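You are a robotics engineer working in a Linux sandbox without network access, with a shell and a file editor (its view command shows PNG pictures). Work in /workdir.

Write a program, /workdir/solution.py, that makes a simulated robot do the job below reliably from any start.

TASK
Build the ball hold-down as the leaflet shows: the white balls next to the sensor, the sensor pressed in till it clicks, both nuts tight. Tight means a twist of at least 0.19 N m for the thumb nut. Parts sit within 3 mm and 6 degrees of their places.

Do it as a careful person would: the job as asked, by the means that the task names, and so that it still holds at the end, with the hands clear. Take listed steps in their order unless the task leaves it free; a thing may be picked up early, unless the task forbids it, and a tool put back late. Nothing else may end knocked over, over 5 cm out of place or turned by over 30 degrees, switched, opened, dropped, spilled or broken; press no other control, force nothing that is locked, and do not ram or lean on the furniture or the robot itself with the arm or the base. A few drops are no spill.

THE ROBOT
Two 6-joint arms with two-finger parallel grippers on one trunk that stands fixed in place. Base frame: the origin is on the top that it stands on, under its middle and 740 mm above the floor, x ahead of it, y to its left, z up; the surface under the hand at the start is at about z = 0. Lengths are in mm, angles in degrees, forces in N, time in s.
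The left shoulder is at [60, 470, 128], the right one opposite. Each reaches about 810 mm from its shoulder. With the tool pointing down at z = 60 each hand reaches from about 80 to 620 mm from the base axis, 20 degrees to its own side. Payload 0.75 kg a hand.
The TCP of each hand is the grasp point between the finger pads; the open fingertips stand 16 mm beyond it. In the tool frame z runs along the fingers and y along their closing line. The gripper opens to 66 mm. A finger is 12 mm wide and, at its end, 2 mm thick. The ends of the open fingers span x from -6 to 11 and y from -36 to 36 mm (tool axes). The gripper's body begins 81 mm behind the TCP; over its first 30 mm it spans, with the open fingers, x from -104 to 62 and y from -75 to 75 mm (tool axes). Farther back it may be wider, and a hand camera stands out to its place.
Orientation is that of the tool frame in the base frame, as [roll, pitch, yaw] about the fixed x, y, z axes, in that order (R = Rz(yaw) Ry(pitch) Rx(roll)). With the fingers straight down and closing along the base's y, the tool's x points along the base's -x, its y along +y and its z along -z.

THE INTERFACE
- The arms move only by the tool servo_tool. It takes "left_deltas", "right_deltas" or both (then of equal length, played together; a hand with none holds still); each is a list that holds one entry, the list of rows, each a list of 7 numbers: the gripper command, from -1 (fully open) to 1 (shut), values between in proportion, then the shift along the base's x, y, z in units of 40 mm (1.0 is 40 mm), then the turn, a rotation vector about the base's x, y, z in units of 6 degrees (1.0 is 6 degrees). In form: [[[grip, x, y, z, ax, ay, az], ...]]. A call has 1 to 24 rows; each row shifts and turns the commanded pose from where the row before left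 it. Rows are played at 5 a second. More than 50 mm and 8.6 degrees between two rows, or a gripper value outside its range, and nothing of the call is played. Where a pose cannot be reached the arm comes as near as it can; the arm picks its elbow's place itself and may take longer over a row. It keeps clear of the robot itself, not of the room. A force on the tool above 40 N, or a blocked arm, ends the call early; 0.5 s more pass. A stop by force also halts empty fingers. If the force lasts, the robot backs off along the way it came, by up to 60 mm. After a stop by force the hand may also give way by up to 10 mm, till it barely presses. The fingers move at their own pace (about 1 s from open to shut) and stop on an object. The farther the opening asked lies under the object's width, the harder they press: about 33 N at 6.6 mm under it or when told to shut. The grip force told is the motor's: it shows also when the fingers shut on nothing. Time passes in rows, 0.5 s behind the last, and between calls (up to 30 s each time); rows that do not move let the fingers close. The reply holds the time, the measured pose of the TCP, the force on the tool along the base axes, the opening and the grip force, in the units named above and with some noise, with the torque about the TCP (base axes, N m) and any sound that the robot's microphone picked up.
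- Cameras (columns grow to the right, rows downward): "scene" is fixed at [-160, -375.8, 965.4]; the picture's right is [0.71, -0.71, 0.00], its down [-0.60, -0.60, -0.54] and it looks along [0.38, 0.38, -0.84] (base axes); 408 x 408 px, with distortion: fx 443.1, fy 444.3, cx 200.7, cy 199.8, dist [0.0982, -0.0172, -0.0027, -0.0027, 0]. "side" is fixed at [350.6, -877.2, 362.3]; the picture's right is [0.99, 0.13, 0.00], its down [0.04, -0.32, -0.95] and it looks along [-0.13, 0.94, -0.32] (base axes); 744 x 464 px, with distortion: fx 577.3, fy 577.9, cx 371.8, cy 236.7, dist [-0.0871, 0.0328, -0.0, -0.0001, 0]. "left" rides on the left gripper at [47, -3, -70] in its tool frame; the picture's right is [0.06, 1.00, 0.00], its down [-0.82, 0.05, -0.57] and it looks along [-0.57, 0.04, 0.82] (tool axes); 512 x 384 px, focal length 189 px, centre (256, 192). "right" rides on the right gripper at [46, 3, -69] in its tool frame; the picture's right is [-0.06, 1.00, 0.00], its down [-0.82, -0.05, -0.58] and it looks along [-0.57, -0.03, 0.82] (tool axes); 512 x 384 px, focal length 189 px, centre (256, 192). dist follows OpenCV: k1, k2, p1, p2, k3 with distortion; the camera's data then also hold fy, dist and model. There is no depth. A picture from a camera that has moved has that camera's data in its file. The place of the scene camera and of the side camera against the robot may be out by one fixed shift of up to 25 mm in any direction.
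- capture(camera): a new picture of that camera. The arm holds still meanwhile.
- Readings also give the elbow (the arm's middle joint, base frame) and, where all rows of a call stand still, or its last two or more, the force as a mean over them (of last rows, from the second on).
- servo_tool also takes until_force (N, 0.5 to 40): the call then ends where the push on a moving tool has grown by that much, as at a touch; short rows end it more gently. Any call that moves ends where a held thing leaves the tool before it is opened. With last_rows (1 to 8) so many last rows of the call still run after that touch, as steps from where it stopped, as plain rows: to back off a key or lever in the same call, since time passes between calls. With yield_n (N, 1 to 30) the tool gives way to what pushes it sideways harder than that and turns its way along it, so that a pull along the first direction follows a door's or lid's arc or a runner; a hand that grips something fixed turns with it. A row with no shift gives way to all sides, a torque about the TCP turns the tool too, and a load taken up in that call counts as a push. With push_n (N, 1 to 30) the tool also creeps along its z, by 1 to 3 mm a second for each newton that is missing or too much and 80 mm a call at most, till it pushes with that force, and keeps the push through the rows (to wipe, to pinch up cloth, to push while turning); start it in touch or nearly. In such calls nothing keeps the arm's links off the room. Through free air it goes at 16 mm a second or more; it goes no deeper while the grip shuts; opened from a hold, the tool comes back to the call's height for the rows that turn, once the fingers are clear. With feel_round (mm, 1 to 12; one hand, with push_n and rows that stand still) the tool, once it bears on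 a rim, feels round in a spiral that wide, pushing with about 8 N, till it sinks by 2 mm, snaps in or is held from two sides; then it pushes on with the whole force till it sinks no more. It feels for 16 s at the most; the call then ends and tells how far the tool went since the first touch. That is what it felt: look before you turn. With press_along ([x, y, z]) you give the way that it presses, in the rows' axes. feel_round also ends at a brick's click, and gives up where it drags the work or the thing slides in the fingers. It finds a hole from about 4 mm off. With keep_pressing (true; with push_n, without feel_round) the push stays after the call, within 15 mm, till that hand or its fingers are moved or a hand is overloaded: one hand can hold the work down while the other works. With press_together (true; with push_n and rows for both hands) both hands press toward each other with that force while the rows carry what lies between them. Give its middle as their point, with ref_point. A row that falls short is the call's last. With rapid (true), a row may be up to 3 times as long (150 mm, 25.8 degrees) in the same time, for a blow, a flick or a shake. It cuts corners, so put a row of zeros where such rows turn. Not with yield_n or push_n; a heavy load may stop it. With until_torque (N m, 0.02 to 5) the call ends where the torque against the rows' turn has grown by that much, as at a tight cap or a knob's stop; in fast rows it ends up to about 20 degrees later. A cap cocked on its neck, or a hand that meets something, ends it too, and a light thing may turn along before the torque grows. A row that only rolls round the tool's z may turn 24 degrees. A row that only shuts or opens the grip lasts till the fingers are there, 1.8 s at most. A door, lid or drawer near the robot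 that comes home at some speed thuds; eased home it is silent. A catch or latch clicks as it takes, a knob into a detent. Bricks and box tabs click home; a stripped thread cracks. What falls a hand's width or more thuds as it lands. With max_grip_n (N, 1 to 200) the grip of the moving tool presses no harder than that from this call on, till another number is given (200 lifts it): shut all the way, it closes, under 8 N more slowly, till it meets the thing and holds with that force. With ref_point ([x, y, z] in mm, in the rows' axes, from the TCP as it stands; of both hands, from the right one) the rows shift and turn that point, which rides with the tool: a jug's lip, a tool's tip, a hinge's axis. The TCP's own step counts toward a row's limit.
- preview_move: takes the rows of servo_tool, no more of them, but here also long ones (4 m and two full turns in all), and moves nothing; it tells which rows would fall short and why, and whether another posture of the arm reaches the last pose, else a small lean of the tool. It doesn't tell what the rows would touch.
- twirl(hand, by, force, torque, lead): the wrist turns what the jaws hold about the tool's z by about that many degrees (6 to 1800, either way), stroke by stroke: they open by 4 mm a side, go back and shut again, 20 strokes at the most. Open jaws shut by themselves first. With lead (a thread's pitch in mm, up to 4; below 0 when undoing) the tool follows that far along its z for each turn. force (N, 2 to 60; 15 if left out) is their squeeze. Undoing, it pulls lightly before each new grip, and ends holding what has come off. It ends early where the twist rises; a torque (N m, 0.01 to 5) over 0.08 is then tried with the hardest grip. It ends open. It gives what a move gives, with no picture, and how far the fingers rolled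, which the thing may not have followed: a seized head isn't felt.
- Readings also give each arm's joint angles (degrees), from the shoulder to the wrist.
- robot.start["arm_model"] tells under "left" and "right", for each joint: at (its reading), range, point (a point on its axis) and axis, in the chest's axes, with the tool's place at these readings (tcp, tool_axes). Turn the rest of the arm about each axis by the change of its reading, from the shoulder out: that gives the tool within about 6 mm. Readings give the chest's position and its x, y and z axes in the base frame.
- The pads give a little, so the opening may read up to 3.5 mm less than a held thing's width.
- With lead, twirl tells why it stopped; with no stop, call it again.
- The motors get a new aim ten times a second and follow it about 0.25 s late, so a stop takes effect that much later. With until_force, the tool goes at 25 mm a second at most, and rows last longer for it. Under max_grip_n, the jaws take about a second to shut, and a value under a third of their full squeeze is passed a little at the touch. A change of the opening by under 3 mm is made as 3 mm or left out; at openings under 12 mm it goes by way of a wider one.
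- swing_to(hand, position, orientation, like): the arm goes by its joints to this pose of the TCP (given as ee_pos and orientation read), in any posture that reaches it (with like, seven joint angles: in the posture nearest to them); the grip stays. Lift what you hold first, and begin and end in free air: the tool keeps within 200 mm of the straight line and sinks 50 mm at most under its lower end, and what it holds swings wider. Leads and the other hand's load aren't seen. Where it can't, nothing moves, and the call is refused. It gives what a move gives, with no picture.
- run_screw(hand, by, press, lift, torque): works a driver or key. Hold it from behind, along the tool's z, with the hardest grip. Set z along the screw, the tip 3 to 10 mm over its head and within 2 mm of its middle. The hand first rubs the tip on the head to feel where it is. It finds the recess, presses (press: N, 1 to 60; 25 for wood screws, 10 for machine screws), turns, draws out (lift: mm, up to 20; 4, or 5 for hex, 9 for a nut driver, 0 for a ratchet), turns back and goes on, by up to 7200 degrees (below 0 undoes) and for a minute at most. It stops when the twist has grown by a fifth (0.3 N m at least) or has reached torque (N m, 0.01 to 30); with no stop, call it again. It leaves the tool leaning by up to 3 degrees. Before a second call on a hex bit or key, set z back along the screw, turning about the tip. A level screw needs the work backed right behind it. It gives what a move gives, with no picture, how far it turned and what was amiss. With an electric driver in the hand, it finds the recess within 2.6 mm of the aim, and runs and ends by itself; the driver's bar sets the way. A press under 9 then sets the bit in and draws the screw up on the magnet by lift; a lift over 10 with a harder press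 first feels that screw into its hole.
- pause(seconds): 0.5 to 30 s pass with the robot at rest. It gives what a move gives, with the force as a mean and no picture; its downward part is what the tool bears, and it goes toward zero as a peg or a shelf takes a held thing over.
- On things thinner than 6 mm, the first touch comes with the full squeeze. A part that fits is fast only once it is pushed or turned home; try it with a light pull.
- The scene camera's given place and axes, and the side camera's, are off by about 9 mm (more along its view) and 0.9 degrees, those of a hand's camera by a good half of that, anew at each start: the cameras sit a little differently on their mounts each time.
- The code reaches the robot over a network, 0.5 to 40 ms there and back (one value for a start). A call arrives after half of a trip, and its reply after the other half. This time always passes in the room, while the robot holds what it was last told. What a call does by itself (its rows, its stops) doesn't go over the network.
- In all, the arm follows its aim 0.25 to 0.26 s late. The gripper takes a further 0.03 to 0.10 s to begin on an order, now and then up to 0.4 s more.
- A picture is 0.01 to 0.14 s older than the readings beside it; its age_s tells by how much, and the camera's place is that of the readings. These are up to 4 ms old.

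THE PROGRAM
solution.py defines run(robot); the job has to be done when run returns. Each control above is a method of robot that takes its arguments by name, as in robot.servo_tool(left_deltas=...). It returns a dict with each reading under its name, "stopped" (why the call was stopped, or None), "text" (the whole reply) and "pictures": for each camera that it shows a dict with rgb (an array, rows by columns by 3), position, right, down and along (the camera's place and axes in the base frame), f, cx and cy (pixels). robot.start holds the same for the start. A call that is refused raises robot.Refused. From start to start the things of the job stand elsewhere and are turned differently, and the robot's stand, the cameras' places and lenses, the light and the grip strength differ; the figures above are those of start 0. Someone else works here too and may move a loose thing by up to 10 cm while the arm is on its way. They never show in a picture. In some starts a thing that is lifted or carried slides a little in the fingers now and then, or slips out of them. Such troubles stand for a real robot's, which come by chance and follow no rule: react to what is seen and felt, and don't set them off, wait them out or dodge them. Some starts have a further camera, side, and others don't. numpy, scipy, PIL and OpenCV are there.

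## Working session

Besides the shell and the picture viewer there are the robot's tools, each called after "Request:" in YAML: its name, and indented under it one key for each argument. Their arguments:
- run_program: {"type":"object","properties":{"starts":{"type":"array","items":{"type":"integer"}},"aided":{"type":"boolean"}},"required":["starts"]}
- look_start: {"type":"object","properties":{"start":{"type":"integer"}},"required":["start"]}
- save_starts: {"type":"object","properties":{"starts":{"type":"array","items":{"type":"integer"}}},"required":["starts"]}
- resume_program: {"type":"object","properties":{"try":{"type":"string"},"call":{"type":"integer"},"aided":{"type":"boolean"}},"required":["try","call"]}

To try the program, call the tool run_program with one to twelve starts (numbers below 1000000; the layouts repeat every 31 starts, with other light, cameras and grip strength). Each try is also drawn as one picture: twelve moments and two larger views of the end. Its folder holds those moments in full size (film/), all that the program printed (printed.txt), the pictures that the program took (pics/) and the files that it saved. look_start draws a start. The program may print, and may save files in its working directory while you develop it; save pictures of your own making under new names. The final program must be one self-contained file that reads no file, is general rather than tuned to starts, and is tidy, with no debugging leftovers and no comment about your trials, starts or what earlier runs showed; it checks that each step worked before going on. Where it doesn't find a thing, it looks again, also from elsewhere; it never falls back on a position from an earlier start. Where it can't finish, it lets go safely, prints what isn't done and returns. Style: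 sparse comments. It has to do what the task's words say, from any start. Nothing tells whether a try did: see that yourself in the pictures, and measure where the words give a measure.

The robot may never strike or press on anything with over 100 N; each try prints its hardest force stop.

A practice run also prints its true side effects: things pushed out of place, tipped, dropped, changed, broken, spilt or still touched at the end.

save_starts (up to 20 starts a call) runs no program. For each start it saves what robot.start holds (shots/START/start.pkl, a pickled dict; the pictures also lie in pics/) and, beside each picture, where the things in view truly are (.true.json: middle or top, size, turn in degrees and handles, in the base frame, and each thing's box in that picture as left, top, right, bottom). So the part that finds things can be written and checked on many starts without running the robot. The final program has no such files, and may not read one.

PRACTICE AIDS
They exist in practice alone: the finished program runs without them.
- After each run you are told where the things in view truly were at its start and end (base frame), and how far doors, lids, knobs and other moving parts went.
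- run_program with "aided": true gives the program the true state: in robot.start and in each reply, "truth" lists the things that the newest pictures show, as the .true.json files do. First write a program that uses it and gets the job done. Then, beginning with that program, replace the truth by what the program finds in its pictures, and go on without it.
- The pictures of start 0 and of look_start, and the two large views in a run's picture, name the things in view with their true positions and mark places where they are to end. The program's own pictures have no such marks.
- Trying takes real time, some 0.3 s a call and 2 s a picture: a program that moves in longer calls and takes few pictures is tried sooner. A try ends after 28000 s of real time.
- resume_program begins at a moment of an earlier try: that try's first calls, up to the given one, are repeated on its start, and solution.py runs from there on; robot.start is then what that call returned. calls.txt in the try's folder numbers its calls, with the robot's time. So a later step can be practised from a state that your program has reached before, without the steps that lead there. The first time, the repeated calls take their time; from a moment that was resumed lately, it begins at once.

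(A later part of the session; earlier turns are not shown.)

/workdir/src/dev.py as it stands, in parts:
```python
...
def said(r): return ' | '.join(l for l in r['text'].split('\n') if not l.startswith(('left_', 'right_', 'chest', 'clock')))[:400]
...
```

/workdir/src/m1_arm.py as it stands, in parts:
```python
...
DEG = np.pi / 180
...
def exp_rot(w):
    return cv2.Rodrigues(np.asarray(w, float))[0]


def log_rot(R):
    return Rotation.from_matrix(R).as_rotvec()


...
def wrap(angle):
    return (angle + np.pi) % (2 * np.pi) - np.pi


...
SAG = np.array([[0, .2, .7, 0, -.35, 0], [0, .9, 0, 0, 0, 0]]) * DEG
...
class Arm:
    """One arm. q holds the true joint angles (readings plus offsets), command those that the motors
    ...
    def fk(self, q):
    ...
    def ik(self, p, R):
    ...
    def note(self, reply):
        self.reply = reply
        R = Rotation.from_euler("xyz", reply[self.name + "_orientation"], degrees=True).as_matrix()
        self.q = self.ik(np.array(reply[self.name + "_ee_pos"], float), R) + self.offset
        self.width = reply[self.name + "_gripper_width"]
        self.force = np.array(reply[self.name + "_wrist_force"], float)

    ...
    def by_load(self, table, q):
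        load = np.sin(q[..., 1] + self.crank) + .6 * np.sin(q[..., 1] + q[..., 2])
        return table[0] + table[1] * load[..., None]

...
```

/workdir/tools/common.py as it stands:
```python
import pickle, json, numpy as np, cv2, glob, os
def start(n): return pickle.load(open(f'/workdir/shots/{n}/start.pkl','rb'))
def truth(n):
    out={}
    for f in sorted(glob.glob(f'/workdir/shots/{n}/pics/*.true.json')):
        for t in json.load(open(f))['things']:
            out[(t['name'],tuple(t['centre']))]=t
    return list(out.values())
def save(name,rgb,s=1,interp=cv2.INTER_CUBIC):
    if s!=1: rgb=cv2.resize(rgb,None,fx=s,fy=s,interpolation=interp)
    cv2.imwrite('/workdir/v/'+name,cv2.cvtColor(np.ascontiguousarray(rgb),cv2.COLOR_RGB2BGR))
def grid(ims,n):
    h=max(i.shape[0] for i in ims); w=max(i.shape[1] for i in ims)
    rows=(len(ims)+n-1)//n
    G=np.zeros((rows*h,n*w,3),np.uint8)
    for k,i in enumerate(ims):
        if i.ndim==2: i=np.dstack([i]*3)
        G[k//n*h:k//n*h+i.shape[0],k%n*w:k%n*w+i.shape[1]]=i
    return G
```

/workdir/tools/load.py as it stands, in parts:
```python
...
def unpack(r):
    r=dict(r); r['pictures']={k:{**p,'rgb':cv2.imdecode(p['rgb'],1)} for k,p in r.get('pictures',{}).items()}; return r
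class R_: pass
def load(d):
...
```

```bash
cd /workdir; cat src/m3_parts.py src/m4_plan.py
```

```text
# ---------------------------------------------------------------- the parts

BALL_RADIUS, TRAY_TOP, ON_TRAY = 12.5, 12., 23.
BALLS = ("steel", "white")
NEEDED = {"cup": 6, "steel": 4, "white": 2, "sensor": 1, "cover": 1, "nut": 2}


def drum(radius, bottom, top):
    return np.vstack([ring(radius, bottom, 48), ring(radius, top, 48)])


# Outlines in each part's own frame: z up as it is built in, the origin where it is gripped.
OUTLINES = {"cup": [drum(19.85, -5, 5), ring(12.9, 5, 48)],
            "nut": [ring(12.45, 7, 48), ring(3, 7, 24)],
            "sensor": [drum(12.9, -9.8, 9.8)],
            "cover": [np.vstack([lattice([-29.5, 29.5], [-4.6, 4.6], [-12, 8.5]), lattice([-27.3, 27.3], [-4.6, 4.6], [10.7]),
                                 lattice([-27.3, 27.3], [-6.8, 6.8], [-12, 8.5])]),
                      np.vstack([rectangle(106, 42, -15), rectangle(106, 42, -12)])]}
NOSE = drum(9.5, -28, -10)
HEIGHT = {"cup": 17., "nut": 7., "sensor": 28., "cover": 15., "steel": BALL_RADIUS, "white": BALL_RADIUS}
LYING = turn(1, -np.pi / 2)


@dataclass(eq=False)
class Thing:
    """A part with its pose. A sensor that lies has its nose along its yaw."""
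    kind: str
    p: np.ndarray
    R: np.ndarray
    score: float = 0.
    trust: int = 1
    seen_from: float = np.inf

    @property
    def upright(self):
        return self.R[2, 2] > .9

    @property
    def yaw(self):
        axis = self.R[:, 0] if self.upright else -self.R[:, 2]
        return np.arctan2(axis[1], axis[0])

    def world(self, local):
        return self.p + np.asarray(local, float) @ self.R.T

    def placed(self, frame):
        return Thing(self.kind, frame.world(self.p), turn(2, frame.yaw) @ self.R)

    def posts(self):
        if self.kind == "cover":
            return [(p, 9, p[2] + 12) for p in self.world(lattice([-24, -12, 0, 12, 24], [0], [0]))]
        if self.kind == "sensor" and not self.upright:
            return [(self.p, 16, 26), (self.world([0, 0, -19]), 12, 22)]
        radius, above = {"cup": (20, 5), "nut": (13, 7), "sensor": (13, 10)}.get(self.kind, (12.5, 12.5))
        return [(self.p, radius, self.p[2] + above)]


def outline_of(view, kind, p, R):
    if kind in BALLS:
        d = p - view.C
        shrink = BALL_RADIUS ** 2 / (d @ d)
        across = np.linalg.svd(d[None])[2][[1, 2, 0]]
        return [view.project(p - shrink * d + ring(BALL_RADIUS * np.sqrt(1 - shrink), 0, 48) @ across)]
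    return [view.project(p + outline @ R.T) for outline in OUTLINES[kind]]


def features_of(view, kind):
    """For each of a part's outlines, an image that is higher inside it and the least fall at its edge."""
    if kind == "cup":
        return [(-view.red, .05), (view.red, .05)]
    if kind == "nut":
        return [(view.red, .05), (-view.light, .04)]
    if kind == "sensor":
        return [(view.red, .1)]
    if kind == "white":
        return [(view.light, .1)]
    if kind == "steel":
        return [(-np.minimum(view.light, 1.1) - view.warm, .04)]
    return [(-np.maximum(view.light, .6), .06), (view.light, .03)]


def outside_of(corners, margin=1.5):
    """A test for the pixels that lie clear of the hull of these ones."""
    hull = cv2.convexHull(np.nan_to_num(corners).astype(np.float32))
    return lambda uv: np.array([cv2.pointPolygonTest(hull, tuple(p), True) < -margin for p in uv.tolist()], bool)


def fit_thing(view, thing, posed, prior, spans):
    """The thing as posed(x) fits it to the picture, and that fit."""
    nose_first = thing.kind == "sensor" and (view.C - thing.p) @ thing.R[:, 2] < 0
    fit = fit_outlines(view, lambda x: outline_of(view, thing.kind, *posed(x)), features_of(view, thing.kind),
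                       prior, spans, outside_of(view.project(thing.world(NOSE))) if nose_first else None)
    p, R = posed(fit.x)
    return Thing(thing.kind, p, R, fit.support, seen_from=norm(p - view.C)), fit


def fit_standing(view, thing, spans=(6, 4, 2.5, 1.5), height=.01):
    return fit_thing(view, thing, lambda x: (thing.p + x[:3], turn(2, x[3]) @ thing.R), [6, 6, height, .3], spans)


def peaks(chart, X, least, apart):
    top = (chart > least) & (chart == cv2.dilate(chart, np.ones((apart, apart), np.uint8)))
    return X[top][np.argsort(-chart[top])]


def disc(radius, step):
    r = np.arange(-int(radius / step), int(radius / step) + 1) * step
    return (np.hypot(r[:, None], r) <= radius).astype(np.uint8)


def facing_ring(view, p, radius):
    across = np.linalg.svd((p - view.C)[None])[2][[1, 2, 0]]
    return p + ring(radius, 0, 24) @ across


def looks_like(view, thing):
    """Checks the colours inside a fitted outline."""
    def round_it(image, *radii):
        return np.concatenate([view.read(image, facing_ring(view, thing.p, r)) for r in radii])

    light, warm = round_it(view.light, 4, 7, 9), round_it(view.warm, 4, 7, 9)
    if thing.kind == "cup":
        return np.percentile(view.read(view.warm, thing.world(ring(16.5, 5))), 75) < -.2
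    if thing.kind == "white":
        outside = np.median(round_it(view.light, 16))
        return np.percentile(light, 15) > 1.25 * outside and abs(np.median(warm)) < .13
    if thing.kind == "steel":
        rim, outside = np.percentile(round_it(view.light, 9.5, 10.5), 35), np.median(round_it(view.light, 17))
        gleam = round_it(view.light, 0, 1.5, 3, 4.5, 6).max()
        return .2 < rim < .85 * outside and gleam > 1.5 * rim and abs(np.median(warm)) < .13 and light.mean() < 1.3 and outside > .6
    if thing.kind == "nut":
        face, hole = thing.world(ring(8, 7)), view.read(view.light, thing.world(ring(1, 7))).min()
        return np.percentile(view.read(view.warm, face), 25) > .2 and hole < .9 * np.median(view.read(view.light, face))
    if thing.kind == "sensor":
        yellow = (warm > .45) & (light > 1.05)
        return yellow.mean() > .45 and np.median(light[yellow]) > 1.15
    pane = thing.world(rectangle(60, 34, -12))
    pane = view.read(view.light, pane[view.sees(pane)])
    bar = view.read(view.light, thing.world(lattice([-20, -10, 0, 10, 20], [-4, 0, 4], [-6, 0, 6])))
    return np.percentile(bar, 60) < .6 and len(pane) > 8 and np.percentile(pane, 30) > .7


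def sensor_guesses(view, p):
    """A yellow body at p: standing, or lying with the nose where the picture is not bare table."""
    rough = blur(abs(view.light - cv2.medianBlur(np.clip(view.light * 90, 0, 255).astype(np.uint8), 31) / np.float32(90)), 1)
    rough *= view.warm < .25
    nose = lattice([-5, 0, 5], [-6, -3, 0, 3, 6], [-24, -21, -18, -15])
    lying = [Thing("sensor", p, turn(2, yaw) @ LYING) for yaw in np.arange(0, 360, 10) * DEG]
    best = max(lying, key=lambda thing: view.read(rough, thing.world(nose)).mean())
    return [best, Thing("sensor", view.ground(view.project(p), HEIGHT["sensor"]), np.eye(3))]


def guesses(view, usable):
    """Rough poses of what might be parts, and points on the tray."""
    step, reach = 2., min(1.25 * view.C[2], 420)
    X = grid(view.C[0] + [-reach, reach] * np.ones(2), view.C[1] + [-reach, reach] * np.ones(2), 13, step)
    (light, seen), (warm, _) = view.chart(view.light, X), view.chart(view.warm, X)
    seen &= (view.slant(X) < 1.25) & usable(X)

    def spread(chart, size):
        return blur((chart * seen).astype(np.float32), size / step) / (blur(seen.astype(np.float32), size / step) + .02)

    def at_height(p, z):
        return view.ground(view.project(p), z)

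    r = norm(lattice(*[np.arange(-28, 29, step)] * 2))
    rim = weights([((r > 14) & (r < 20), 1.), (r < 11, -.6), ((r > 22) & (r < 28), -.4)])
    blue = cv2.filter2D(np.clip(-view.chart(view.red, X)[0], 0, .8) * seen, -1, rim) * (spread(warm, 10) < -.15)
    found = [Thing("cup", at_height(p, 22) - 5 * UP, np.eye(3)) for p in peaks(blue, X, .1, 11)]
    found += [Thing("white", p, np.eye(3)) for p in
              peaks((spread(light * (abs(warm) < .15), 6) - spread(light, 20)) * seen, X, .2, 9)]
    gleam = (spread(light, 1.5) - spread(light, 6)) * (spread(np.minimum(light, 1), 7) < .95 * spread(np.minimum(light, 1.2), 25))
    found += [Thing("steel", p, np.eye(3)) for p in peaks(gleam * seen * (abs(spread(warm, 3)) < .15), X, .05, 5)]

    brown = cv2.morphologyEx(((warm > .2) & seen).astype(np.uint8), cv2.MORPH_OPEN, disc(3, step))
    tray = cv2.morphologyEx(cv2.morphologyEx(brown, cv2.MORPH_CLOSE, disc(16, step)), cv2.MORPH_OPEN, disc(27, step))
    tray |= brown & cv2.dilate(tray, disc(11, step))
    for p in peaks((spread(warm, 7) - .7 * spread(warm, 22)) * seen, X, .12, 7):
        found += [Thing("nut", at_height(p, 12) - 5 * UP, np.eye(3))]
        if view.read(view.warm, facing_ring(view, p, 5)).mean() > .45:
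            found += sensor_guesses(view, p)

    dark = cv2.morphologyEx(((light < .55) & (abs(warm) < .2) & seen).astype(np.uint8), cv2.MORPH_CLOSE, disc(4, step))
    dark = cv2.morphologyEx(dark, cv2.MORPH_OPEN, disc(3, step))
    count, labels = cv2.connectedComponents(dark)
    for points in (X[labels == i][:, :2] for i in range(1, count)):
        if 450 < len(points) * step ** 2 < 3200:
            middle, sides, angle = cv2.minAreaRect(points.astype(np.float32))
            if 50 < max(sides) < 100:
                found.append(Thing("cover", at_height(at(middle, 13), 15), turn(2, (angle + 90 * (sides[1] > sides[0])) * DEG)))
    return found, X[::3, ::3][tray[::3, ::3] > 0]


def on_tray(view, ball, tray):
    p = view.ground(view.project(ball.p), ON_TRAY)
    brown = view.read(view.warm, at(p, TRAY_TOP) + ring(19)) > .2
    return (norm((tray - p)[:, :2]) < 40).any() and brown.mean() > .4


def detect(view, usable):
    """The loose parts in a picture, and points on the tray."""
    rough, tray = guesses(view, usable)
    things = []
    for guess in rough:
        thing, fit = fit_standing(view, guess)
        if thing.kind in BALLS and on_tray(view, thing, tray):
            thing, fit = fit_standing(view, Thing(thing.kind, view.ground(view.project(thing.p), ON_TRAY), thing.R))
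        if fit.seen[0] > .55 * fit.total[0] and fit.support > .6 and looks_like(view, thing):
            things.append(thing)
    kept = []
    for thing in sorted(things, key=lambda t: t.score + (t.kind == "sensor"), reverse=True):
        apart = [norm(view.ground(view.project(X), thing.p[2]) - thing.p) for k in kept
                 for X in ([k.p, k.world([0, 0, -19])] if k.kind == "sensor" else [k.p])]
        if min(apart, default=99) > 16:
            kept.append(thing)
    return kept, tray


# ---------------------------------------------------------------- keeping clear

LEAFLET_HALF_WIDTH, LEAFLET_SLOPE = 225., .3


def gripper_cloud(opening):
    points = []
    for depth in (0, 6, 13, 22, 32, 44, 58, 76):
        for y in np.linspace(opening / 2, opening / 2 + 2.5 + .5 * depth, 2 if depth < 30 else 4):
            for x in np.linspace(-4 - .17 * depth, 9 + .2 * depth, 2 if depth < 13 else 3):
                points += [[x, y, FINGERTIP - depth], [x, -y, FINGERTIP - depth]]
    camera = lattice([40, 62], [-22, 0, 22], [-80, -62])
    body = lattice(np.linspace(-104, 62, 7), np.linspace(-75, 75, 7), [-81])
    back = lattice(np.linspace(-120, 62, 6), [-70, -25, 25, 70], [-120, -155])
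    back = back[(abs(back[:, 1]) > 50) | (back[:, 0] < -100) | (back[:, 0] > 50)]
    return np.vstack([points, camera, body, back, ring(45, -215, 8)])


def post_distance(X, xy, radius, top):
    return np.hypot(np.maximum(norm(X[..., :2] - xy[:2]) - radius, 0), np.maximum(X[..., 2] - top, 0))


def block_distance(X, frame, half_length, half_width, top):
    flat = np.maximum(abs(frame.local(X)[..., :2]) - [half_length, half_width], 0)
    return np.hypot(norm(flat), np.maximum(X[..., 2] - top, 0))


def trunk_distance(X):
    lean = np.clip(X[..., 2] - 130, 0, None) * .3
    pole = np.hypot(X[..., 0] + lean, X[..., 1]) - 24
    posts = (0, 53, 46), (0, 42, 112), (470, 80, 150), (-470, 80, 150)
    return np.min([pole] + [post_distance(X, np.array([60 * (y != 0), y]), r, top) for y, r, top in posts], axis=0)


def leaflet_distance(X, leaflet):
    x, y, z = np.moveaxis(leaflet.local(X), -1, 0)
    gaps = np.stack([(LEAFLET_SLOPE * z - x) * .95, abs(y) - LEAFLET_HALF_WIDTH, z - 380], -1)
    return np.where((gaps > 0).any(-1), norm(np.maximum(gaps, 0)), gaps.max(-1))


class Room:
    """What stands on the table, as far as it is known."""

    def __init__(self):
        self.leaflet = Frame(np.array([400., 0., 0.]), 0.)
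        self.carrier = None
        self.tray = np.zeros((0, 3))
        self.things = []
        self.fitted = []

    def distance(self, X, ignore=()):
        """The least distance from each set of points (the last axis but one) to anything."""
        flat = X.reshape(-1, 3)
        d = np.minimum(trunk_distance(flat), leaflet_distance(flat, self.leaflet))
        low = flat[:, 2] < 110
        near = flat[low]
        if len(near):
            gaps = [d[low]] + [near[:, 2]] * ("table" not in ignore)
            posts = [post for thing in self.things if thing not in ignore for post in thing.posts()]
            if self.carrier and "plate" not in ignore:
                gaps.append(block_distance(near, self.carrier, 106, 53, PLATE_TOP))
                gaps.append(block_distance(near, Frame(self.carrier.world(SOCKET), self.carrier.yaw), 19, 17, PLATE_TOP))
            if self.carrier and "studs" not in ignore:
                posts += [(stud, r, top) for stud in self.carrier.world(STUDS) for r, top in ((8, 39), (3, STUD_TOP))]
            if "fitted" not in ignore:
                posts += [post for thing in self.fitted for post in thing.placed(self.carrier).posts()]
            if len(self.tray) and "tray" not in ignore:
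                aside = cKDTree(self.tray[:, :2]).query(near[:, :2], distance_upper_bound=60)[0]
                gaps.append(np.hypot(np.maximum(aside - 4, 0), np.maximum(near[:, 2] - TRAY_TOP, 0)))
            lower, upper = near.min(0)[:2] - 60, near.max(0)[:2] + 60
            gaps += [post_distance(near, *post) for post in posts if ((post[0][:2] > lower) & (post[0][:2] < upper)).all()]
            d[low] = np.min(gaps, axis=0)
        return d.reshape(X.shape[:-1]).min(-1)

    def clearance(self, arm, q, cloud, ignore=()):
        """How near the arm comes to anything. What is ignored is so only for the fingertips."""
        p, R = arm.fk(q)
        X = p[..., None, :] + cloud @ flip(R)
        wrist = p - arm.hand * R[..., 2]
        elbow = arm.shoulder + arm.upper * (turn(2, q[..., 0]) @ turn(1, q[..., 1] + arm.crank))[..., 2]
        forearm = wrist[..., None, :] + np.linspace(0, .6, 5)[:, None] * (elbow - wrist)[..., None, :]
        tips = cloud[:, 2] > -30
        return np.minimum(np.minimum(self.distance(X[..., tips, :], ignore), self.distance(X[..., ~tips, :]) - 3),
                          self.distance(forearm) - 40)

    def route(self, arm, goal, cloud, margin=22.):
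        """A path through the joints' space that lifts or draws in as much as it needs to."""
        t = np.linspace(0, 1, 33)[:, None]
        ends = self.clearance(arm, np.array([arm.q, goal]), cloud)
        wanted = np.minimum(margin, np.minimum(ends[0] - 2 + 100 * t[:, 0], ends[1] - 2 + 100 * (1 - t[:, 0])))
        best = -np.inf, None
        for shoulder, elbow in ((0, 0), (-5, 0), (-10, 0), (-18, 5), (-25, 25), (-32, 15), (-40, 45), (-15, -10)):
            bump = np.clip(np.minimum(t, 1 - t) * 4, 0, 1)
            progress = np.clip((t - .12) / .76, 0, 1) if shoulder else t
            lift = np.array([0, shoulder, elbow, 0, -(shoulder + elbow) / 2, 0]) * DEG
            path = arm.meant + progress * (goal - arm.meant) + np.sin(bump * np.pi / 2) * lift
            span = np.sort([arm.q, goal], axis=0)
            path = np.clip(path, np.minimum(arm.limits[:, 0] + arm.offset, span[0]),
                           np.maximum(arm.limits[:, 1] + arm.offset, span[1]))
            shortfall = (self.clearance(arm, path, cloud) - wanted).min()
            if shortfall > best[0]:
                best = shortfall, path
            if shortfall >= 0:
                break
        if best[0] < 6 - margin:
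            raise Trouble("no clear way for the %s arm" % arm.name)
        return best[1]

    def open_table(self, view):
        """A test for the places where this view can show loose parts."""
        def usable(X):
            C, local = self.leaflet.local(view.C), self.leaflet.local(X)
            ahead, behind = LEAFLET_SLOPE * C[2] - C[0], local[..., 0] - LEAFLET_SLOPE * local[..., 2] + 8
            share = ahead / np.maximum(ahead + behind, 1)
            screened = (behind > 0) & (abs(C[1] + share * (local[..., 1] - C[1])) < LEAFLET_HALF_WIDTH)
            covered = np.zeros(X.shape[:-1], bool)
            for z in (0, PLATE_TOP):
                x, y, _ = np.moveaxis(self.carrier.local(view.C + (X - view.C) * (view.C[2] - z) / (view.C[2] - X[..., 2:])), -1, 0)
                covered |= ((abs(x) < 112) & (abs(y) < 59)) | ((abs(x - 128) < 23) & (abs(y) < 23))
            bases = np.min([norm(X[..., :2] - [60, y]) - 75 for y in (-470, 470)] + [norm(X[..., :2]) - 58], axis=0)
            on_table = (X[..., 0] > -110) & (X[..., 0] < 680) & (abs(X[..., 1]) < 640)
            return on_table & ~screened & ~covered & (bases > 0)
        return usable


    def update(self, view):
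        """Brings the loose parts in line with a picture."""
        usable = self.open_table(view)
        found, tray = detect(view, usable)

        def plain(X):
            return view.sees(X) & (view.slant(X) < 1.1) & usable(X)

        def apart(a, b):
            return norm(view.ground(view.project(b.p), a.p[2]) - a.p) if a.kind == b.kind else np.inf

        self.tray = np.vstack([self.tray[~plain(self.tray)], tray[plain(tray)]])
        for known in list(self.things):
            match = min(found, key=lambda thing: apart(known, thing), default=None)
            if match and apart(known, match) < 18:
                found.remove(match)
                known.trust = min(known.trust + 1, 3)
                if match.seen_from < 1.3 * known.seen_from or apart(known, match) > 8:
                    known.p, known.R, known.seen_from = match.p, match.R, match.seen_from
            elif plain(known.p + ring(20)).all():
                known.trust -= 1
                if known.trust <= 0:
                    self.things.remove(known)
        self.things += found
```

```bash
cd /workdir; cat src/dev.py src/x1.py src/x5.py; cat tools/load.py tools/ck.py tools/tr.py; ls runs tools
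```

```text
# ================================================================ dev harness
import pickle as _pk, time as _time, traceback as _tb
np.set_printoptions(suppress=True, linewidth=200, precision=1)
def _pack(r):
    r = dict(r); r.pop('text', None) if len(r.get('text', '')) < 0 else None
    r['pictures'] = {k: {**p, 'rgb': cv2.imencode('.png', p['rgb'])[1]} for k, p in (r.get('pictures') or {}).items()}
    return r
class Proxy:
    def __init__(s, robot):
        global mark; mark = s.mark
        s._r = robot; s.start = robot.start; s.Refused = robot.Refused; s.log = [('start', {}, _pack(robot.start))]; s.n = globals().get("CALL0", 0); s.truth = robot.start.get('truth')
    def __getattr__(s, name):
        if name.startswith('_'): raise AttributeError(name)
        def call(**k):
            r = getattr(s._r, name)(**k); s.n += 1; s.log.append((name, k, _pack(r)))
            if r.get('truth'): s.truth = r['truth']
            return r
        return call
    def mark(s, tag, **k): s.log.append(('mark', dict(tag=tag, n=s.n, **k), {}))
    def save(s): _pk.dump(s.log, open('log.pkl', 'wb'))
def dump_state(b):
    th = lambda t: dict(vars(t)); fr = lambda f: (f.origin, f.yaw)
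    return _pk.loads(_pk.dumps(dict(arms=[{k: v for k, v in vars(a).items() if k not in ('robot', 'reply')} for a in b.arms], busy=b.busy and b.busy.name, held=b.held and th(b.held),
        leaflet=fr(b.room.leaflet), carrier=fr(b.room.carrier), tray=b.room.tray, things=[th(t) for t in b.room.things], fitted=[th(t) for t in b.room.fitted])))
def load_state(robot, s):
    b = Job.__new__(Job); b.arms = []; b.room = Room()
    for d in s['arms']:
        a = Arm.__new__(Arm); vars(a).update(d); a.robot = robot; b.arms.append(a)
    b.busy = {a.name: a for a in b.arms}.get(s['busy']); b.held = s['held'] and Thing(**s['held'])
    b.room.leaflet = Frame(*s['leaflet']); b.room.carrier = Frame(*s['carrier']); b.room.tray = s['tray']
    b.room.things = [Thing(**t) for t in s['things']]; b.room.fitted = [Thing(**t) for t in s['fitted']]
    return b
def short(r): return {k: (np.round(v, 2).tolist() if not isinstance(v, (str, type(None))) else v) for k, v in r.items() if k not in ('pictures', 'truth', 'text') and not any(w in k for w in ('joint', 'elbow', 'chest', 'ee_pos', 'orient'))}
def said(r): return ' | '.join(l for l in r['text'].split('\n') if not l.startswith(('left_', 'right_', 'chest', 'clock')))[:400]
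def tr(robot, *names): print('  truth', [(t['name'], t['centre'], t['yaw'], t['tilt']) for t in robot.truth or [] if any(n in t['name'] for n in names)])
def run(robot):
    robot = Proxy(robot)
    try:
        b = Job(robot)
        for step in (b.set_up, b.cups, b.balls, b.sensor, b.cover, b.nuts):
            step(); robot.mark('state', kind=step.__name__, state=dump_state(b)); print(step.__name__, robot.n, b.busy.reply['clock'])
    except Exception: _tb.print_exc()
    finally: robot.save()
def run(robot):
    robot = Proxy(robot)
    try:
        b = load_state(robot, STATE); c = b.room.carrier
        for _ in range(4):
            try:
                plan = b.fetch("nut", [Goal(c.world(s + 28 * UP), ("plate", "studs"), place=s + 28 * UP, hover=24., tilts=(0,)) for s in STUDS])
                arm, R = plan.arm, b.carry(plan)
                world = b.take_aim(plan, R, 22.); break
            except Trouble as e:
                print(e); b.held = None; [b.room.update(v) for v in b.survey(b.busy)]
        p0 = world(plan.goal.place * [1, 1, 0] + 37 * UP); foot = b.held.world([0, 0, -7]); seat = np.array([0, 0, 14.])
        print(b.work_down(arm, R, foot, p0, 11.))
        nut = Thing("nut", arm.point(b.held.p), np.eye(3))
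        def tru(): return ' '.join('%d %d %d y%d t%d' % (*t['centre'], t['yaw'], t['tilt']) for t in robot.truth if (t['name'] == 'thumb nut' and t['centre'][2] > 30) or t['name'] == 'ball carrier')
        def T(): return 'T %.2f lag %.2f' % (arm.reply[arm.name + '_ft_torque'][2], (arm.meant[5] - arm.q[5]) / DEG)
        def over(roll): return np.r_[arm.ik(nut.p + 14 * UP, R)[:5], roll * DEG]
        for s in range(8):
            arm.grip(40.); arm.roll(over(-150)); e0 = arm.point(seat) - nut.p
            for k in range(3):
                nut, fit = fit_standing(arm.capture(), nut, (10, 6, 3, 2, 1.5), 2.)
                e = arm.point(seat) - nut.p
                if norm(e[:2]) < 1.2 and abs(e[2]) < 2: break
                arm.follow([over(-150)])
            print(s, 'back', e0, k, e, 'nut', nut.p, '%.2f' % fit.support, tru())
            arm.grip(0.); ok = arm.roll(over(150), 12., until_torque=.08); arm.capture()
            print('   fwd %.0f' % (arm.q[5] / DEG), arm.point(seat) - nut.p, T(), arm.force, arm.width, tru(), arm.reply['stopped'] or '', arm.reply.get('heard', ''))
            if not ok and arm.q[5] < 110 * DEG:
                for i in range(10):
                    arm.roll(np.r_[arm.meant[:5], arm.meant[5] + 3 * DEG], 1.); arm.capture()
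                    print('      %.1f' % (arm.q[5] / DEG), T(), arm.force, tru(), arm.reply.get('heard', ''))
                break
    except Exception: _tb.print_exc()
    finally: robot.save()
from common import *
tile=grid
import time
exec(''.join(open(f).read() for f in sorted(glob.glob('/workdir/src/m[0-9]_*.py'))))
mark=lambda *a,**k:None
dump_state=lambda b:None
np.set_printoptions(suppress=True,linewidth=220,precision=2)
def unpack(r):
    r=dict(r); r['pictures']={k:{**p,'rgb':cv2.imdecode(p['rgb'],1)} for k,p in r.get('pictures',{}).items()}; return r
class R_: pass
def load(d):
    L=pickle.load(open(f'/workdir/runs/{d}/log.pkl','rb')); r=R_(); r.start=unpack(L[0][2]); r.log=L
    r.arms={h:Arm(r,h) for h in('left','right')}; r.views=[a.view_of(r.start['pictures'][h]) for h,a in r.arms.items()]; r.truth={}; n=0
    for v in r.views: v.moved=np.zeros(6); v.age=0; v.n=0
    for name,k,rep in L:
        if name not in('start','mark'): n+=1
        for t in rep.get('truth') or []: r.truth[(t['name'],tuple(t['centre']))]=t
        if name=='capture':
            if k['camera'] in r.arms:
                a=r.arms[k['camera']]; p=unpack(rep)['pictures'][a.name]; v=a.view_of(p); v.moved=v.reading-(a.q-a.offset); v.age=p['age_s']; v.n=n; v.truth=rep.get('truth'); r.views.append(v)
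        elif 'clock' in rep:
            for a in r.arms.values(): a.note(rep)
    r.truth=list(r.truth.values())
    c=[t for t in r.truth if t['name']=='ball carrier']
    if c: c=c[0]; yaw=c['yaw']*DEG; r.carrier=Frame(at(np.array(c['centre'])-19.5*turn(2,yaw)[:,0],26),yaw)
    return r
def runs(p): return sorted((os.path.basename(d) for d in glob.glob(f'/workdir/runs/{p}*')),key=lambda d:(d[:3],int(d.split('start')[1].split('_')[0])))
def calibrated(d):
    f=f'/workdir/v/cal_{d}.pkl'
    if os.path.exists(f): x,fr=pickle.load(open(f,'rb')); r=load(d); [a.recalibrate(y) for a,y in zip(r.arms.values(),x)]; r.found=Frame(*fr)
    else:
        r=load(d); S=[]
        for v in r.views[:24]:
            sc,fr=spot_plate(v); si=fr and plate_sighting(v,fr.facing(r.carrier.yaw))
            if si: S.append(si)
        r.found,mis=calibrate(list(r.arms.values()),S,r.carrier); print(d,mis.round(1),r.found.origin-r.carrier.origin)
        pickle.dump(([np.r_[a.offset,a.mount[0]-a.drawn_mount[0],log_rot(a.drawn_mount[1].T@a.mount[1])] for a in r.arms.values()],(r.found.origin,r.found.yaw)),open(f,'wb'))
    for v in r.views: v.place()
    return r
def old005():
    L=pickle.load(open('/workdir/runs/005_start0/log.pkl','rb')); r=R_(); r.start=start(0); r.arms={h:Arm(r,h) for h in('left','right')}; V={}; S=[]
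    r.carrier=Frame(np.array([332,59.5,26.]),-90*DEG)
    for e in L:
        if e['kind']=='cap' and e['h'] in r.arms:
            a=r.arms[e['h']]; a.note(e['r']); v=V[e['n']]=a.view_of(e['pictures'][e['h']]); sc,fr=spot_plate(v); si=fr and plate_sighting(v,fr.facing(r.carrier.yaw))
            if si: S.append(si)
    r.found,mis=calibrate(list(r.arms.values()),S,r.carrier)
    for v in V.values(): v.place()
    r.V=V; return r
def overlay(v,outl,c,half=45,s=4,img=None):
    u=v.project(c); x0,y0=int(u[0])-half,int(u[1])-half
    im=v.rgb if img is None else np.dstack([np.clip(img,0,255).astype(np.uint8)]*3)
    im=cv2.warpAffine(im,np.array([[s,0,-x0*s],[0,s,-y0*s]],float),(2*half*s,2*half*s),flags=cv2.INTER_CUBIC); im=np.clip(im*1.25,0,255).astype(np.uint8)
    for o in outl:
        a,b,t,n=hull_walk(o)
        for p in ((o[a]*(1-t)+o[b]*t)-[x0,y0])*s: cv2.circle(im,(int(round(p[0])),int(round(p[1]))),1,(255,0,0),-1)
    return im
def loaded(d):
    """a run with its calibration as the program had it"""
    r=load(d); s=[k['state'] for n,k,_ in r.log if n=='mark' and k['tag']=='state'][0]
    for a,x in zip(r.arms.values(),s['arms']): a.q=a.q-a.offset+x['offset']; a.offset=x['offset']; a.mount=x['mount']
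    for v in r.views: v.place()
    r.state=s; r.found=Frame(*s['carrier']); r.V={v.n:v for v in r.views}; return r
def label(im,t): im=np.ascontiguousarray(im).copy(); cv2.putText(im,str(t),(3,14),0,.5,(255,255,0)); return im
def pics(d,crop=None,s=1,gain=1.3,last=None,cols=4,name='a.png'):
    L=pickle.load(open(f'/workdir/runs/{d}/log.pkl','rb')); n=0; ims=[]
    for nm,k,rep in L:
        if nm not in('start','mark'): n+=1
        if nm=='capture':
            im=list(unpack(rep)['pictures'].values())[0]['rgb']
            if crop: im=im[crop[1]:crop[3],crop[0]:crop[2]]
            ims.append((n,cv2.resize(np.clip(im*gain,0,255).astype(np.uint8),None,fx=s,fy=s,interpolation=cv2.INTER_CUBIC)))
    if last is not None: ims=[x for x in ims if x[0] in last] if isinstance(last,(list,tuple,range)) else ims[-last:]
    save(name,tile([label(i,n) for n,i in ims],cols))
exec(open('/workdir/src/dev.py').read()); np.set_printoptions(suppress=True,linewidth=220,precision=2)
def state_of(d,i=-1): return [k['state'] for n,k,_ in pickle.load(open(f'/workdir/runs/{d}/log.pkl','rb')) if n=='mark' and 'state' in k][i]
def resumed(d,s=None,n0=None):
    """bench in state s (default: the first in the run); views of the run by call number; marks"""
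    L=pickle.load(open(f'/workdir/runs/{d}/log.pkl','rb')); b=load_state(None,s or state_of(d,0)); b.V={}; b.marks=[]; b.replies={}; n=n0 or 0
    for nm,k,rep in L:
        if nm=='mark': b.marks.append(k); continue
        if nm=='start': continue
        n+=1; b.replies[n]=(nm,k,rep)
        if nm=='capture':
            for a in b.arms:
                if a.name==k['camera']: b.V[n]=a.view_of(unpack(rep)['pictures'][a.name]); b.V[n].truth=rep.get('truth')
        elif 'clock' in rep:
            for a in b.arms: a.note(rep)
    return b
# usage: ck.py RUN [index of mark with a state, default last] -> src/ck.py
import sys,pickle,base64,zlib
L=pickle.load(open(f'/workdir/runs/{sys.argv[1]}/log.pkl','rb')); M=[k for n,k,_ in L if n=='mark' and 'state' in k]
k=M[int(sys.argv[2]) if len(sys.argv)>2 else -1]
open('/workdir/src/ck.py','w').write('import base64, zlib\nSTATE = _pk.loads(zlib.decompress(base64.b64decode(%r)))\nCALL0 = %d\n'%(base64.b64encode(zlib.compress(pickle.dumps(k['state']))).decode(),k['n']))
print([(m['tag'],m.get('kind'),m['n']) for m in M],'-> call',k['n'])
from load import *
def trace(d,lo,hi):
    L=pickle.load(open(f'/workdir/runs/{d}/log.pkl','rb')); r=R_(); r.start=unpack(L[0][2]); A={h:Arm(r,h) for h in('left','right')}; C={h:a.fk(a.command) for h,a in A.items()}; n=0
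    for nm,k,rep in L:
        if nm in('start','mark'): continue
        n+=1
        if nm!='servo_tool': continue
        h='left' if 'left_deltas' in k else 'right'; a=A[h]; p,R=C[h]; rows=np.array(k[h+'_deltas'][0])
        for row in rows: p=p+40*row[1:4]; R=exp_rot(row[4:]*6*DEG)@R
        a.note(rep); stop=bool(rep['stopped'])
        if stop: p,R=a.pose()
        C[h]=p,R
        if lo<=n<=hi: c=a.ik(p,R); print(n,h[0],len(rows),'q6 %4.0f'%(a.q[5]/DEG),'q-c',((a.q-c)/DEG).round(1),'dp',(a.pose()[0]-p).round(1),'F',a.force,'T',rep[h+'_ft_torque'][2],'w',a.width,'STOP' if stop else '',rep.get('heard',''))
if __name__=='__main__': trace('024_start13',385,422)
runs:
003_start0
004_start0
005_start0
006_start1
006_start13
006_start17
006_start4
007_start21
007_start6
008_start0
008_start12
008_start14
008_start2
008_start20
008_start21
008_start24
008_start25
008_start26
008_start27
008_start5
008_start6
009_start0
009_start13
009_start5
010_start0
011_start0
012_start0
012_start13
013_start0
013_start13
013_start29
013_start5
014_start13
014_start29
015_start13
016_start13
017_start13
018_start13
019_start13
020_start13
021_start13
022_start13
023_start13
024_start13
024_start29

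tools:
a.py
an3.py
an4.py
an5.py
an6.py
an7.py
b.py
cal.py
ck.py
common.py
det.py
e2.py
e3.py
e4.py
explib.py
fake.py
fr.py
geo1.py
geo2.py
joints.py
kin.py
load.py
plans.py
t.py
tr.py
vis.py
wm.py
```

```bash
cd /workdir/tools; cat > k.py <<'EOF'
from load import *
def data(d):
    L=pickle.load(open(f'/workdir/runs/{d}/log.pkl','rb')); r=R_(); r.start=unpack(L[0][2]); A={h:Arm(r,h) for h in('left','right')}; C={h:a.fk(a.command) for h,a in A.items()}; n=0; ok={h:True for h in A}; out={h:[] for h in A}
    for nm,k,rep in L:
        if nm in('start','mark'): continue
        n+=1
        if nm!='servo_tool': continue
        h='left' if 'left_deltas' in k else 'right'; a=A[h]; p,R=C[h]
        for row in np.array(k[h+'_deltas'][0]): p=p+40*row[1:4]; R=exp_rot(row[4:]*6*DEG)@R
        a.note(rep); C[h]=p,R
        if rep['stopped'] or 'push_n' in k or 'out of reach' in rep['text']:
            ok[h]=False
            if 'push_n' in k: print(d,n,said(rep)[:420],rep[h+'_wrist_force'])
        if ok[h]:
            P,Q=a.fk(a.q+np.vstack([np.zeros(6),np.eye(6)*1e-4])); J=np.c_[(P[1:]-P[0])*1e-3,log_rot(Q[1:]@Q[0].T)]/1e-4
            out[h].append(np.r_[wrap(a.ik(p,R)-a.q)/DEG,-J@np.r_[a.force,rep[h+'_ft_torque']],a.by_load(SAG,a.q)/DEG])
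    return out
for d in('024_start13','024_start29'):
    for h,D in data(d).items():
        D=np.array(D); print(d,h,len(D))
        for j in range(6):
            X=np.c_[D[:,j],np.ones(len(D)),D[:,13]]; c=np.linalg.lstsq(X,D[:,6+j],rcond=None)[0]
            print('  j',j,'K Nm/deg %.3f'%c[0],'const %.2f sag %.2f'%tuple(c[1:]),'res %.3f'%np.std(X@c-D[:,6+j]),'sd tau %.2f'%D[:,6+j].std(),'mean tau %.2f lag %.2f'%(D[:,6+j].mean(),D[:,j].mean()))
EOF
python k.py
```

```text
024_start13 253 right joints allow a turn about the tool's z of: [200.0, -140.0] | the right tool went since the first touch: [-0.6, -2.9, -16.5] | stopped in row 6 (right hand): it sank and bears again, or is held from two sides; the commanded pose is now the measured one [-2.0, -1.3, 5.7]
024_start13 263 right joints allow a turn about the tool's z of: [200.0, -140.0] | the right tool went since the first touch: [-0.8, 0.3, -16.3] | stopped in row 6 (right hand): it sank and bears again, or is held from two sides; the commanded pose is now the measured one [-0.8, -1.2, 5.2]
024_start13 269 right joints allow a turn about the tool's z of: [200.0, -140.0] | the right tool went since the first touch: [0.3, 0.6, -12.3] | stopped in row 6 (right hand): it sank and bears again, or is held from two sides; the commanded pose is now the measured one [-1.1, -0.3, 5.5]
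024_start13 274 right joints allow a turn about the tool's z of: [210.0, -140.0] | the right tool went since the first touch: [-0.9, -0.4, -14.7] | stopped in row 6 (right hand): it sank and bears again, or is held from two sides; the commanded pose is now the measured one [0.5, -0.9, 5.5]
024_start13 left 123
  j 0 K Nm/deg 0.186 const 0.02 sag -0.00 res 0.197 sd tau 0.20 mean tau 0.01 lag -0.02
  j 1 K Nm/deg 0.720 const 0.62 sag 0.49 res 1.105 sd tau 1.20 mean tau 0.32 lag -1.15
  j 2 K Nm/deg 0.715 const 1.11 sag -0.52 res 0.609 sd tau 0.77 mean tau 0.23 lag -0.46
  j 3 K Nm/deg -0.054 const -0.00 sag 0.02 res 0.095 sd tau 0.10 mean tau 0.02 lag -0.03
  j 4 K Nm/deg 0.122 const 0.43 sag -0.48 res 0.395 sd tau 0.43 mean tau -0.02 lag 0.48
  j 5 K Nm/deg 0.042 const 0.01 sag 0.01 res 0.030 sd tau 0.03 mean tau -0.00 lag -0.47
024_start13 right 100
  j 0 K Nm/deg 0.191 const 0.15 sag -0.13 res 0.238 sd tau 0.25 mean tau 0.01 lag -0.04
  j 1 K Nm/deg 0.434 const 0.36 sag 0.21 res 0.772 sd tau 0.82 mean tau 0.11 lag -1.13
  j 2 K Nm/deg 0.725 const 0.81 sag -0.27 res 0.564 sd tau 0.75 mean tau 0.05 lag -0.63
  j 3 K Nm/deg 0.046 const 0.02 sag -0.02 res 0.105 sd tau 0.11 mean tau -0.00 lag -0.03
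  j 4 K Nm/deg 0.058 const 0.22 sag -0.28 res 0.482 sd tau 0.49 mean tau -0.06 lag 0.56
  j 5 K Nm/deg 0.033 const -0.03 sag 0.02 res 0.025 sd tau 0.03 mean tau -0.00 lag 0.25
024_start29 273 right joints allow a turn about the tool's z of: [230.0, -110.0] | the right tool went since the first touch: [-0.8, -1.5, -14.8] | stopped in row 6 (right hand): it sank and bears again, or is held from two sides; the commanded pose is now the measured one [-0.8, -0.2, 5.0]
024_start29 281 right joints allow a turn about the tool's z of: [230.0, -110.0] | the right tool went since the first touch: [-5.6, -7.3, 0.6] [5.4, 10.6, 8.4]
024_start29 292 right joints allow a turn about the tool's z of: [230.0, -110.0] | the right tool went since the first touch: [-3.7, 8.2, -0.3] [-3.7, -2.5, 9.2]
024_start29 300 right joints allow a turn about the tool's z of: [230.0, -110.0] | the right tool went since the first touch: [-1.6, -1.2, -15.1] | stopped in row 6 (right hand): it sank and bears again, or is held from two sides; the commanded pose is now the measured one [-0.1, -0.8, 4.6]
024_start29 left 88
  j 0 K Nm/deg 0.132 const -0.00 sag -0.04 res 0.236 sd tau 0.24 mean tau -0.05 lag -0.02
  j 1 K Nm/deg 0.574 const -0.05 sag 1.00 res 1.077 sd tau 1.18 mean tau 0.29 lag -1.44
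  j 2 K Nm/deg 0.443 const 0.85 sag -0.40 res 0.683 sd tau 0.78 mean tau 0.19 lag -0.43
  j 3 K Nm/deg 0.002 const 0.01 sag -0.04 res 0.110 sd tau 0.11 mean tau -0.03 lag 0.11
  j 4 K Nm/deg 0.100 const 0.19 sag -0.22 res 0.474 sd tau 0.49 mean tau -0.01 lag 0.50
  j 5 K Nm/deg 0.026 const 0.02 sag -0.01 res 0.031 sd tau 0.03 mean tau 0.00 lag -0.49
024_start29 right 135
  j 0 K Nm/deg 0.276 const 0.01 sag -0.04 res 0.260 sd tau 0.27 mean tau -0.01 lag 0.10
  j 1 K Nm/deg 0.768 const 1.09 sag 0.09 res 1.149 sd tau 1.26 mean tau 0.38 lag -1.06
  j 2 K Nm/deg 0.727 const 0.81 sag -0.21 res 0.692 sd tau 0.89 mean tau 0.23 lag -0.47
  j 3 K Nm/deg 0.046 const 0.05 sag -0.05 res 0.113 sd tau 0.11 mean tau -0.00 lag -0.01
  j 4 K Nm/deg 0.090 const 0.05 sag -0.12 res 0.476 sd tau 0.48 mean tau -0.05 lag 0.45
  j 5 K Nm/deg 0.039 const -0.02 sag -0.00 res 0.033 sd tau 0.04 mean tau 0.00 lag 0.54
```

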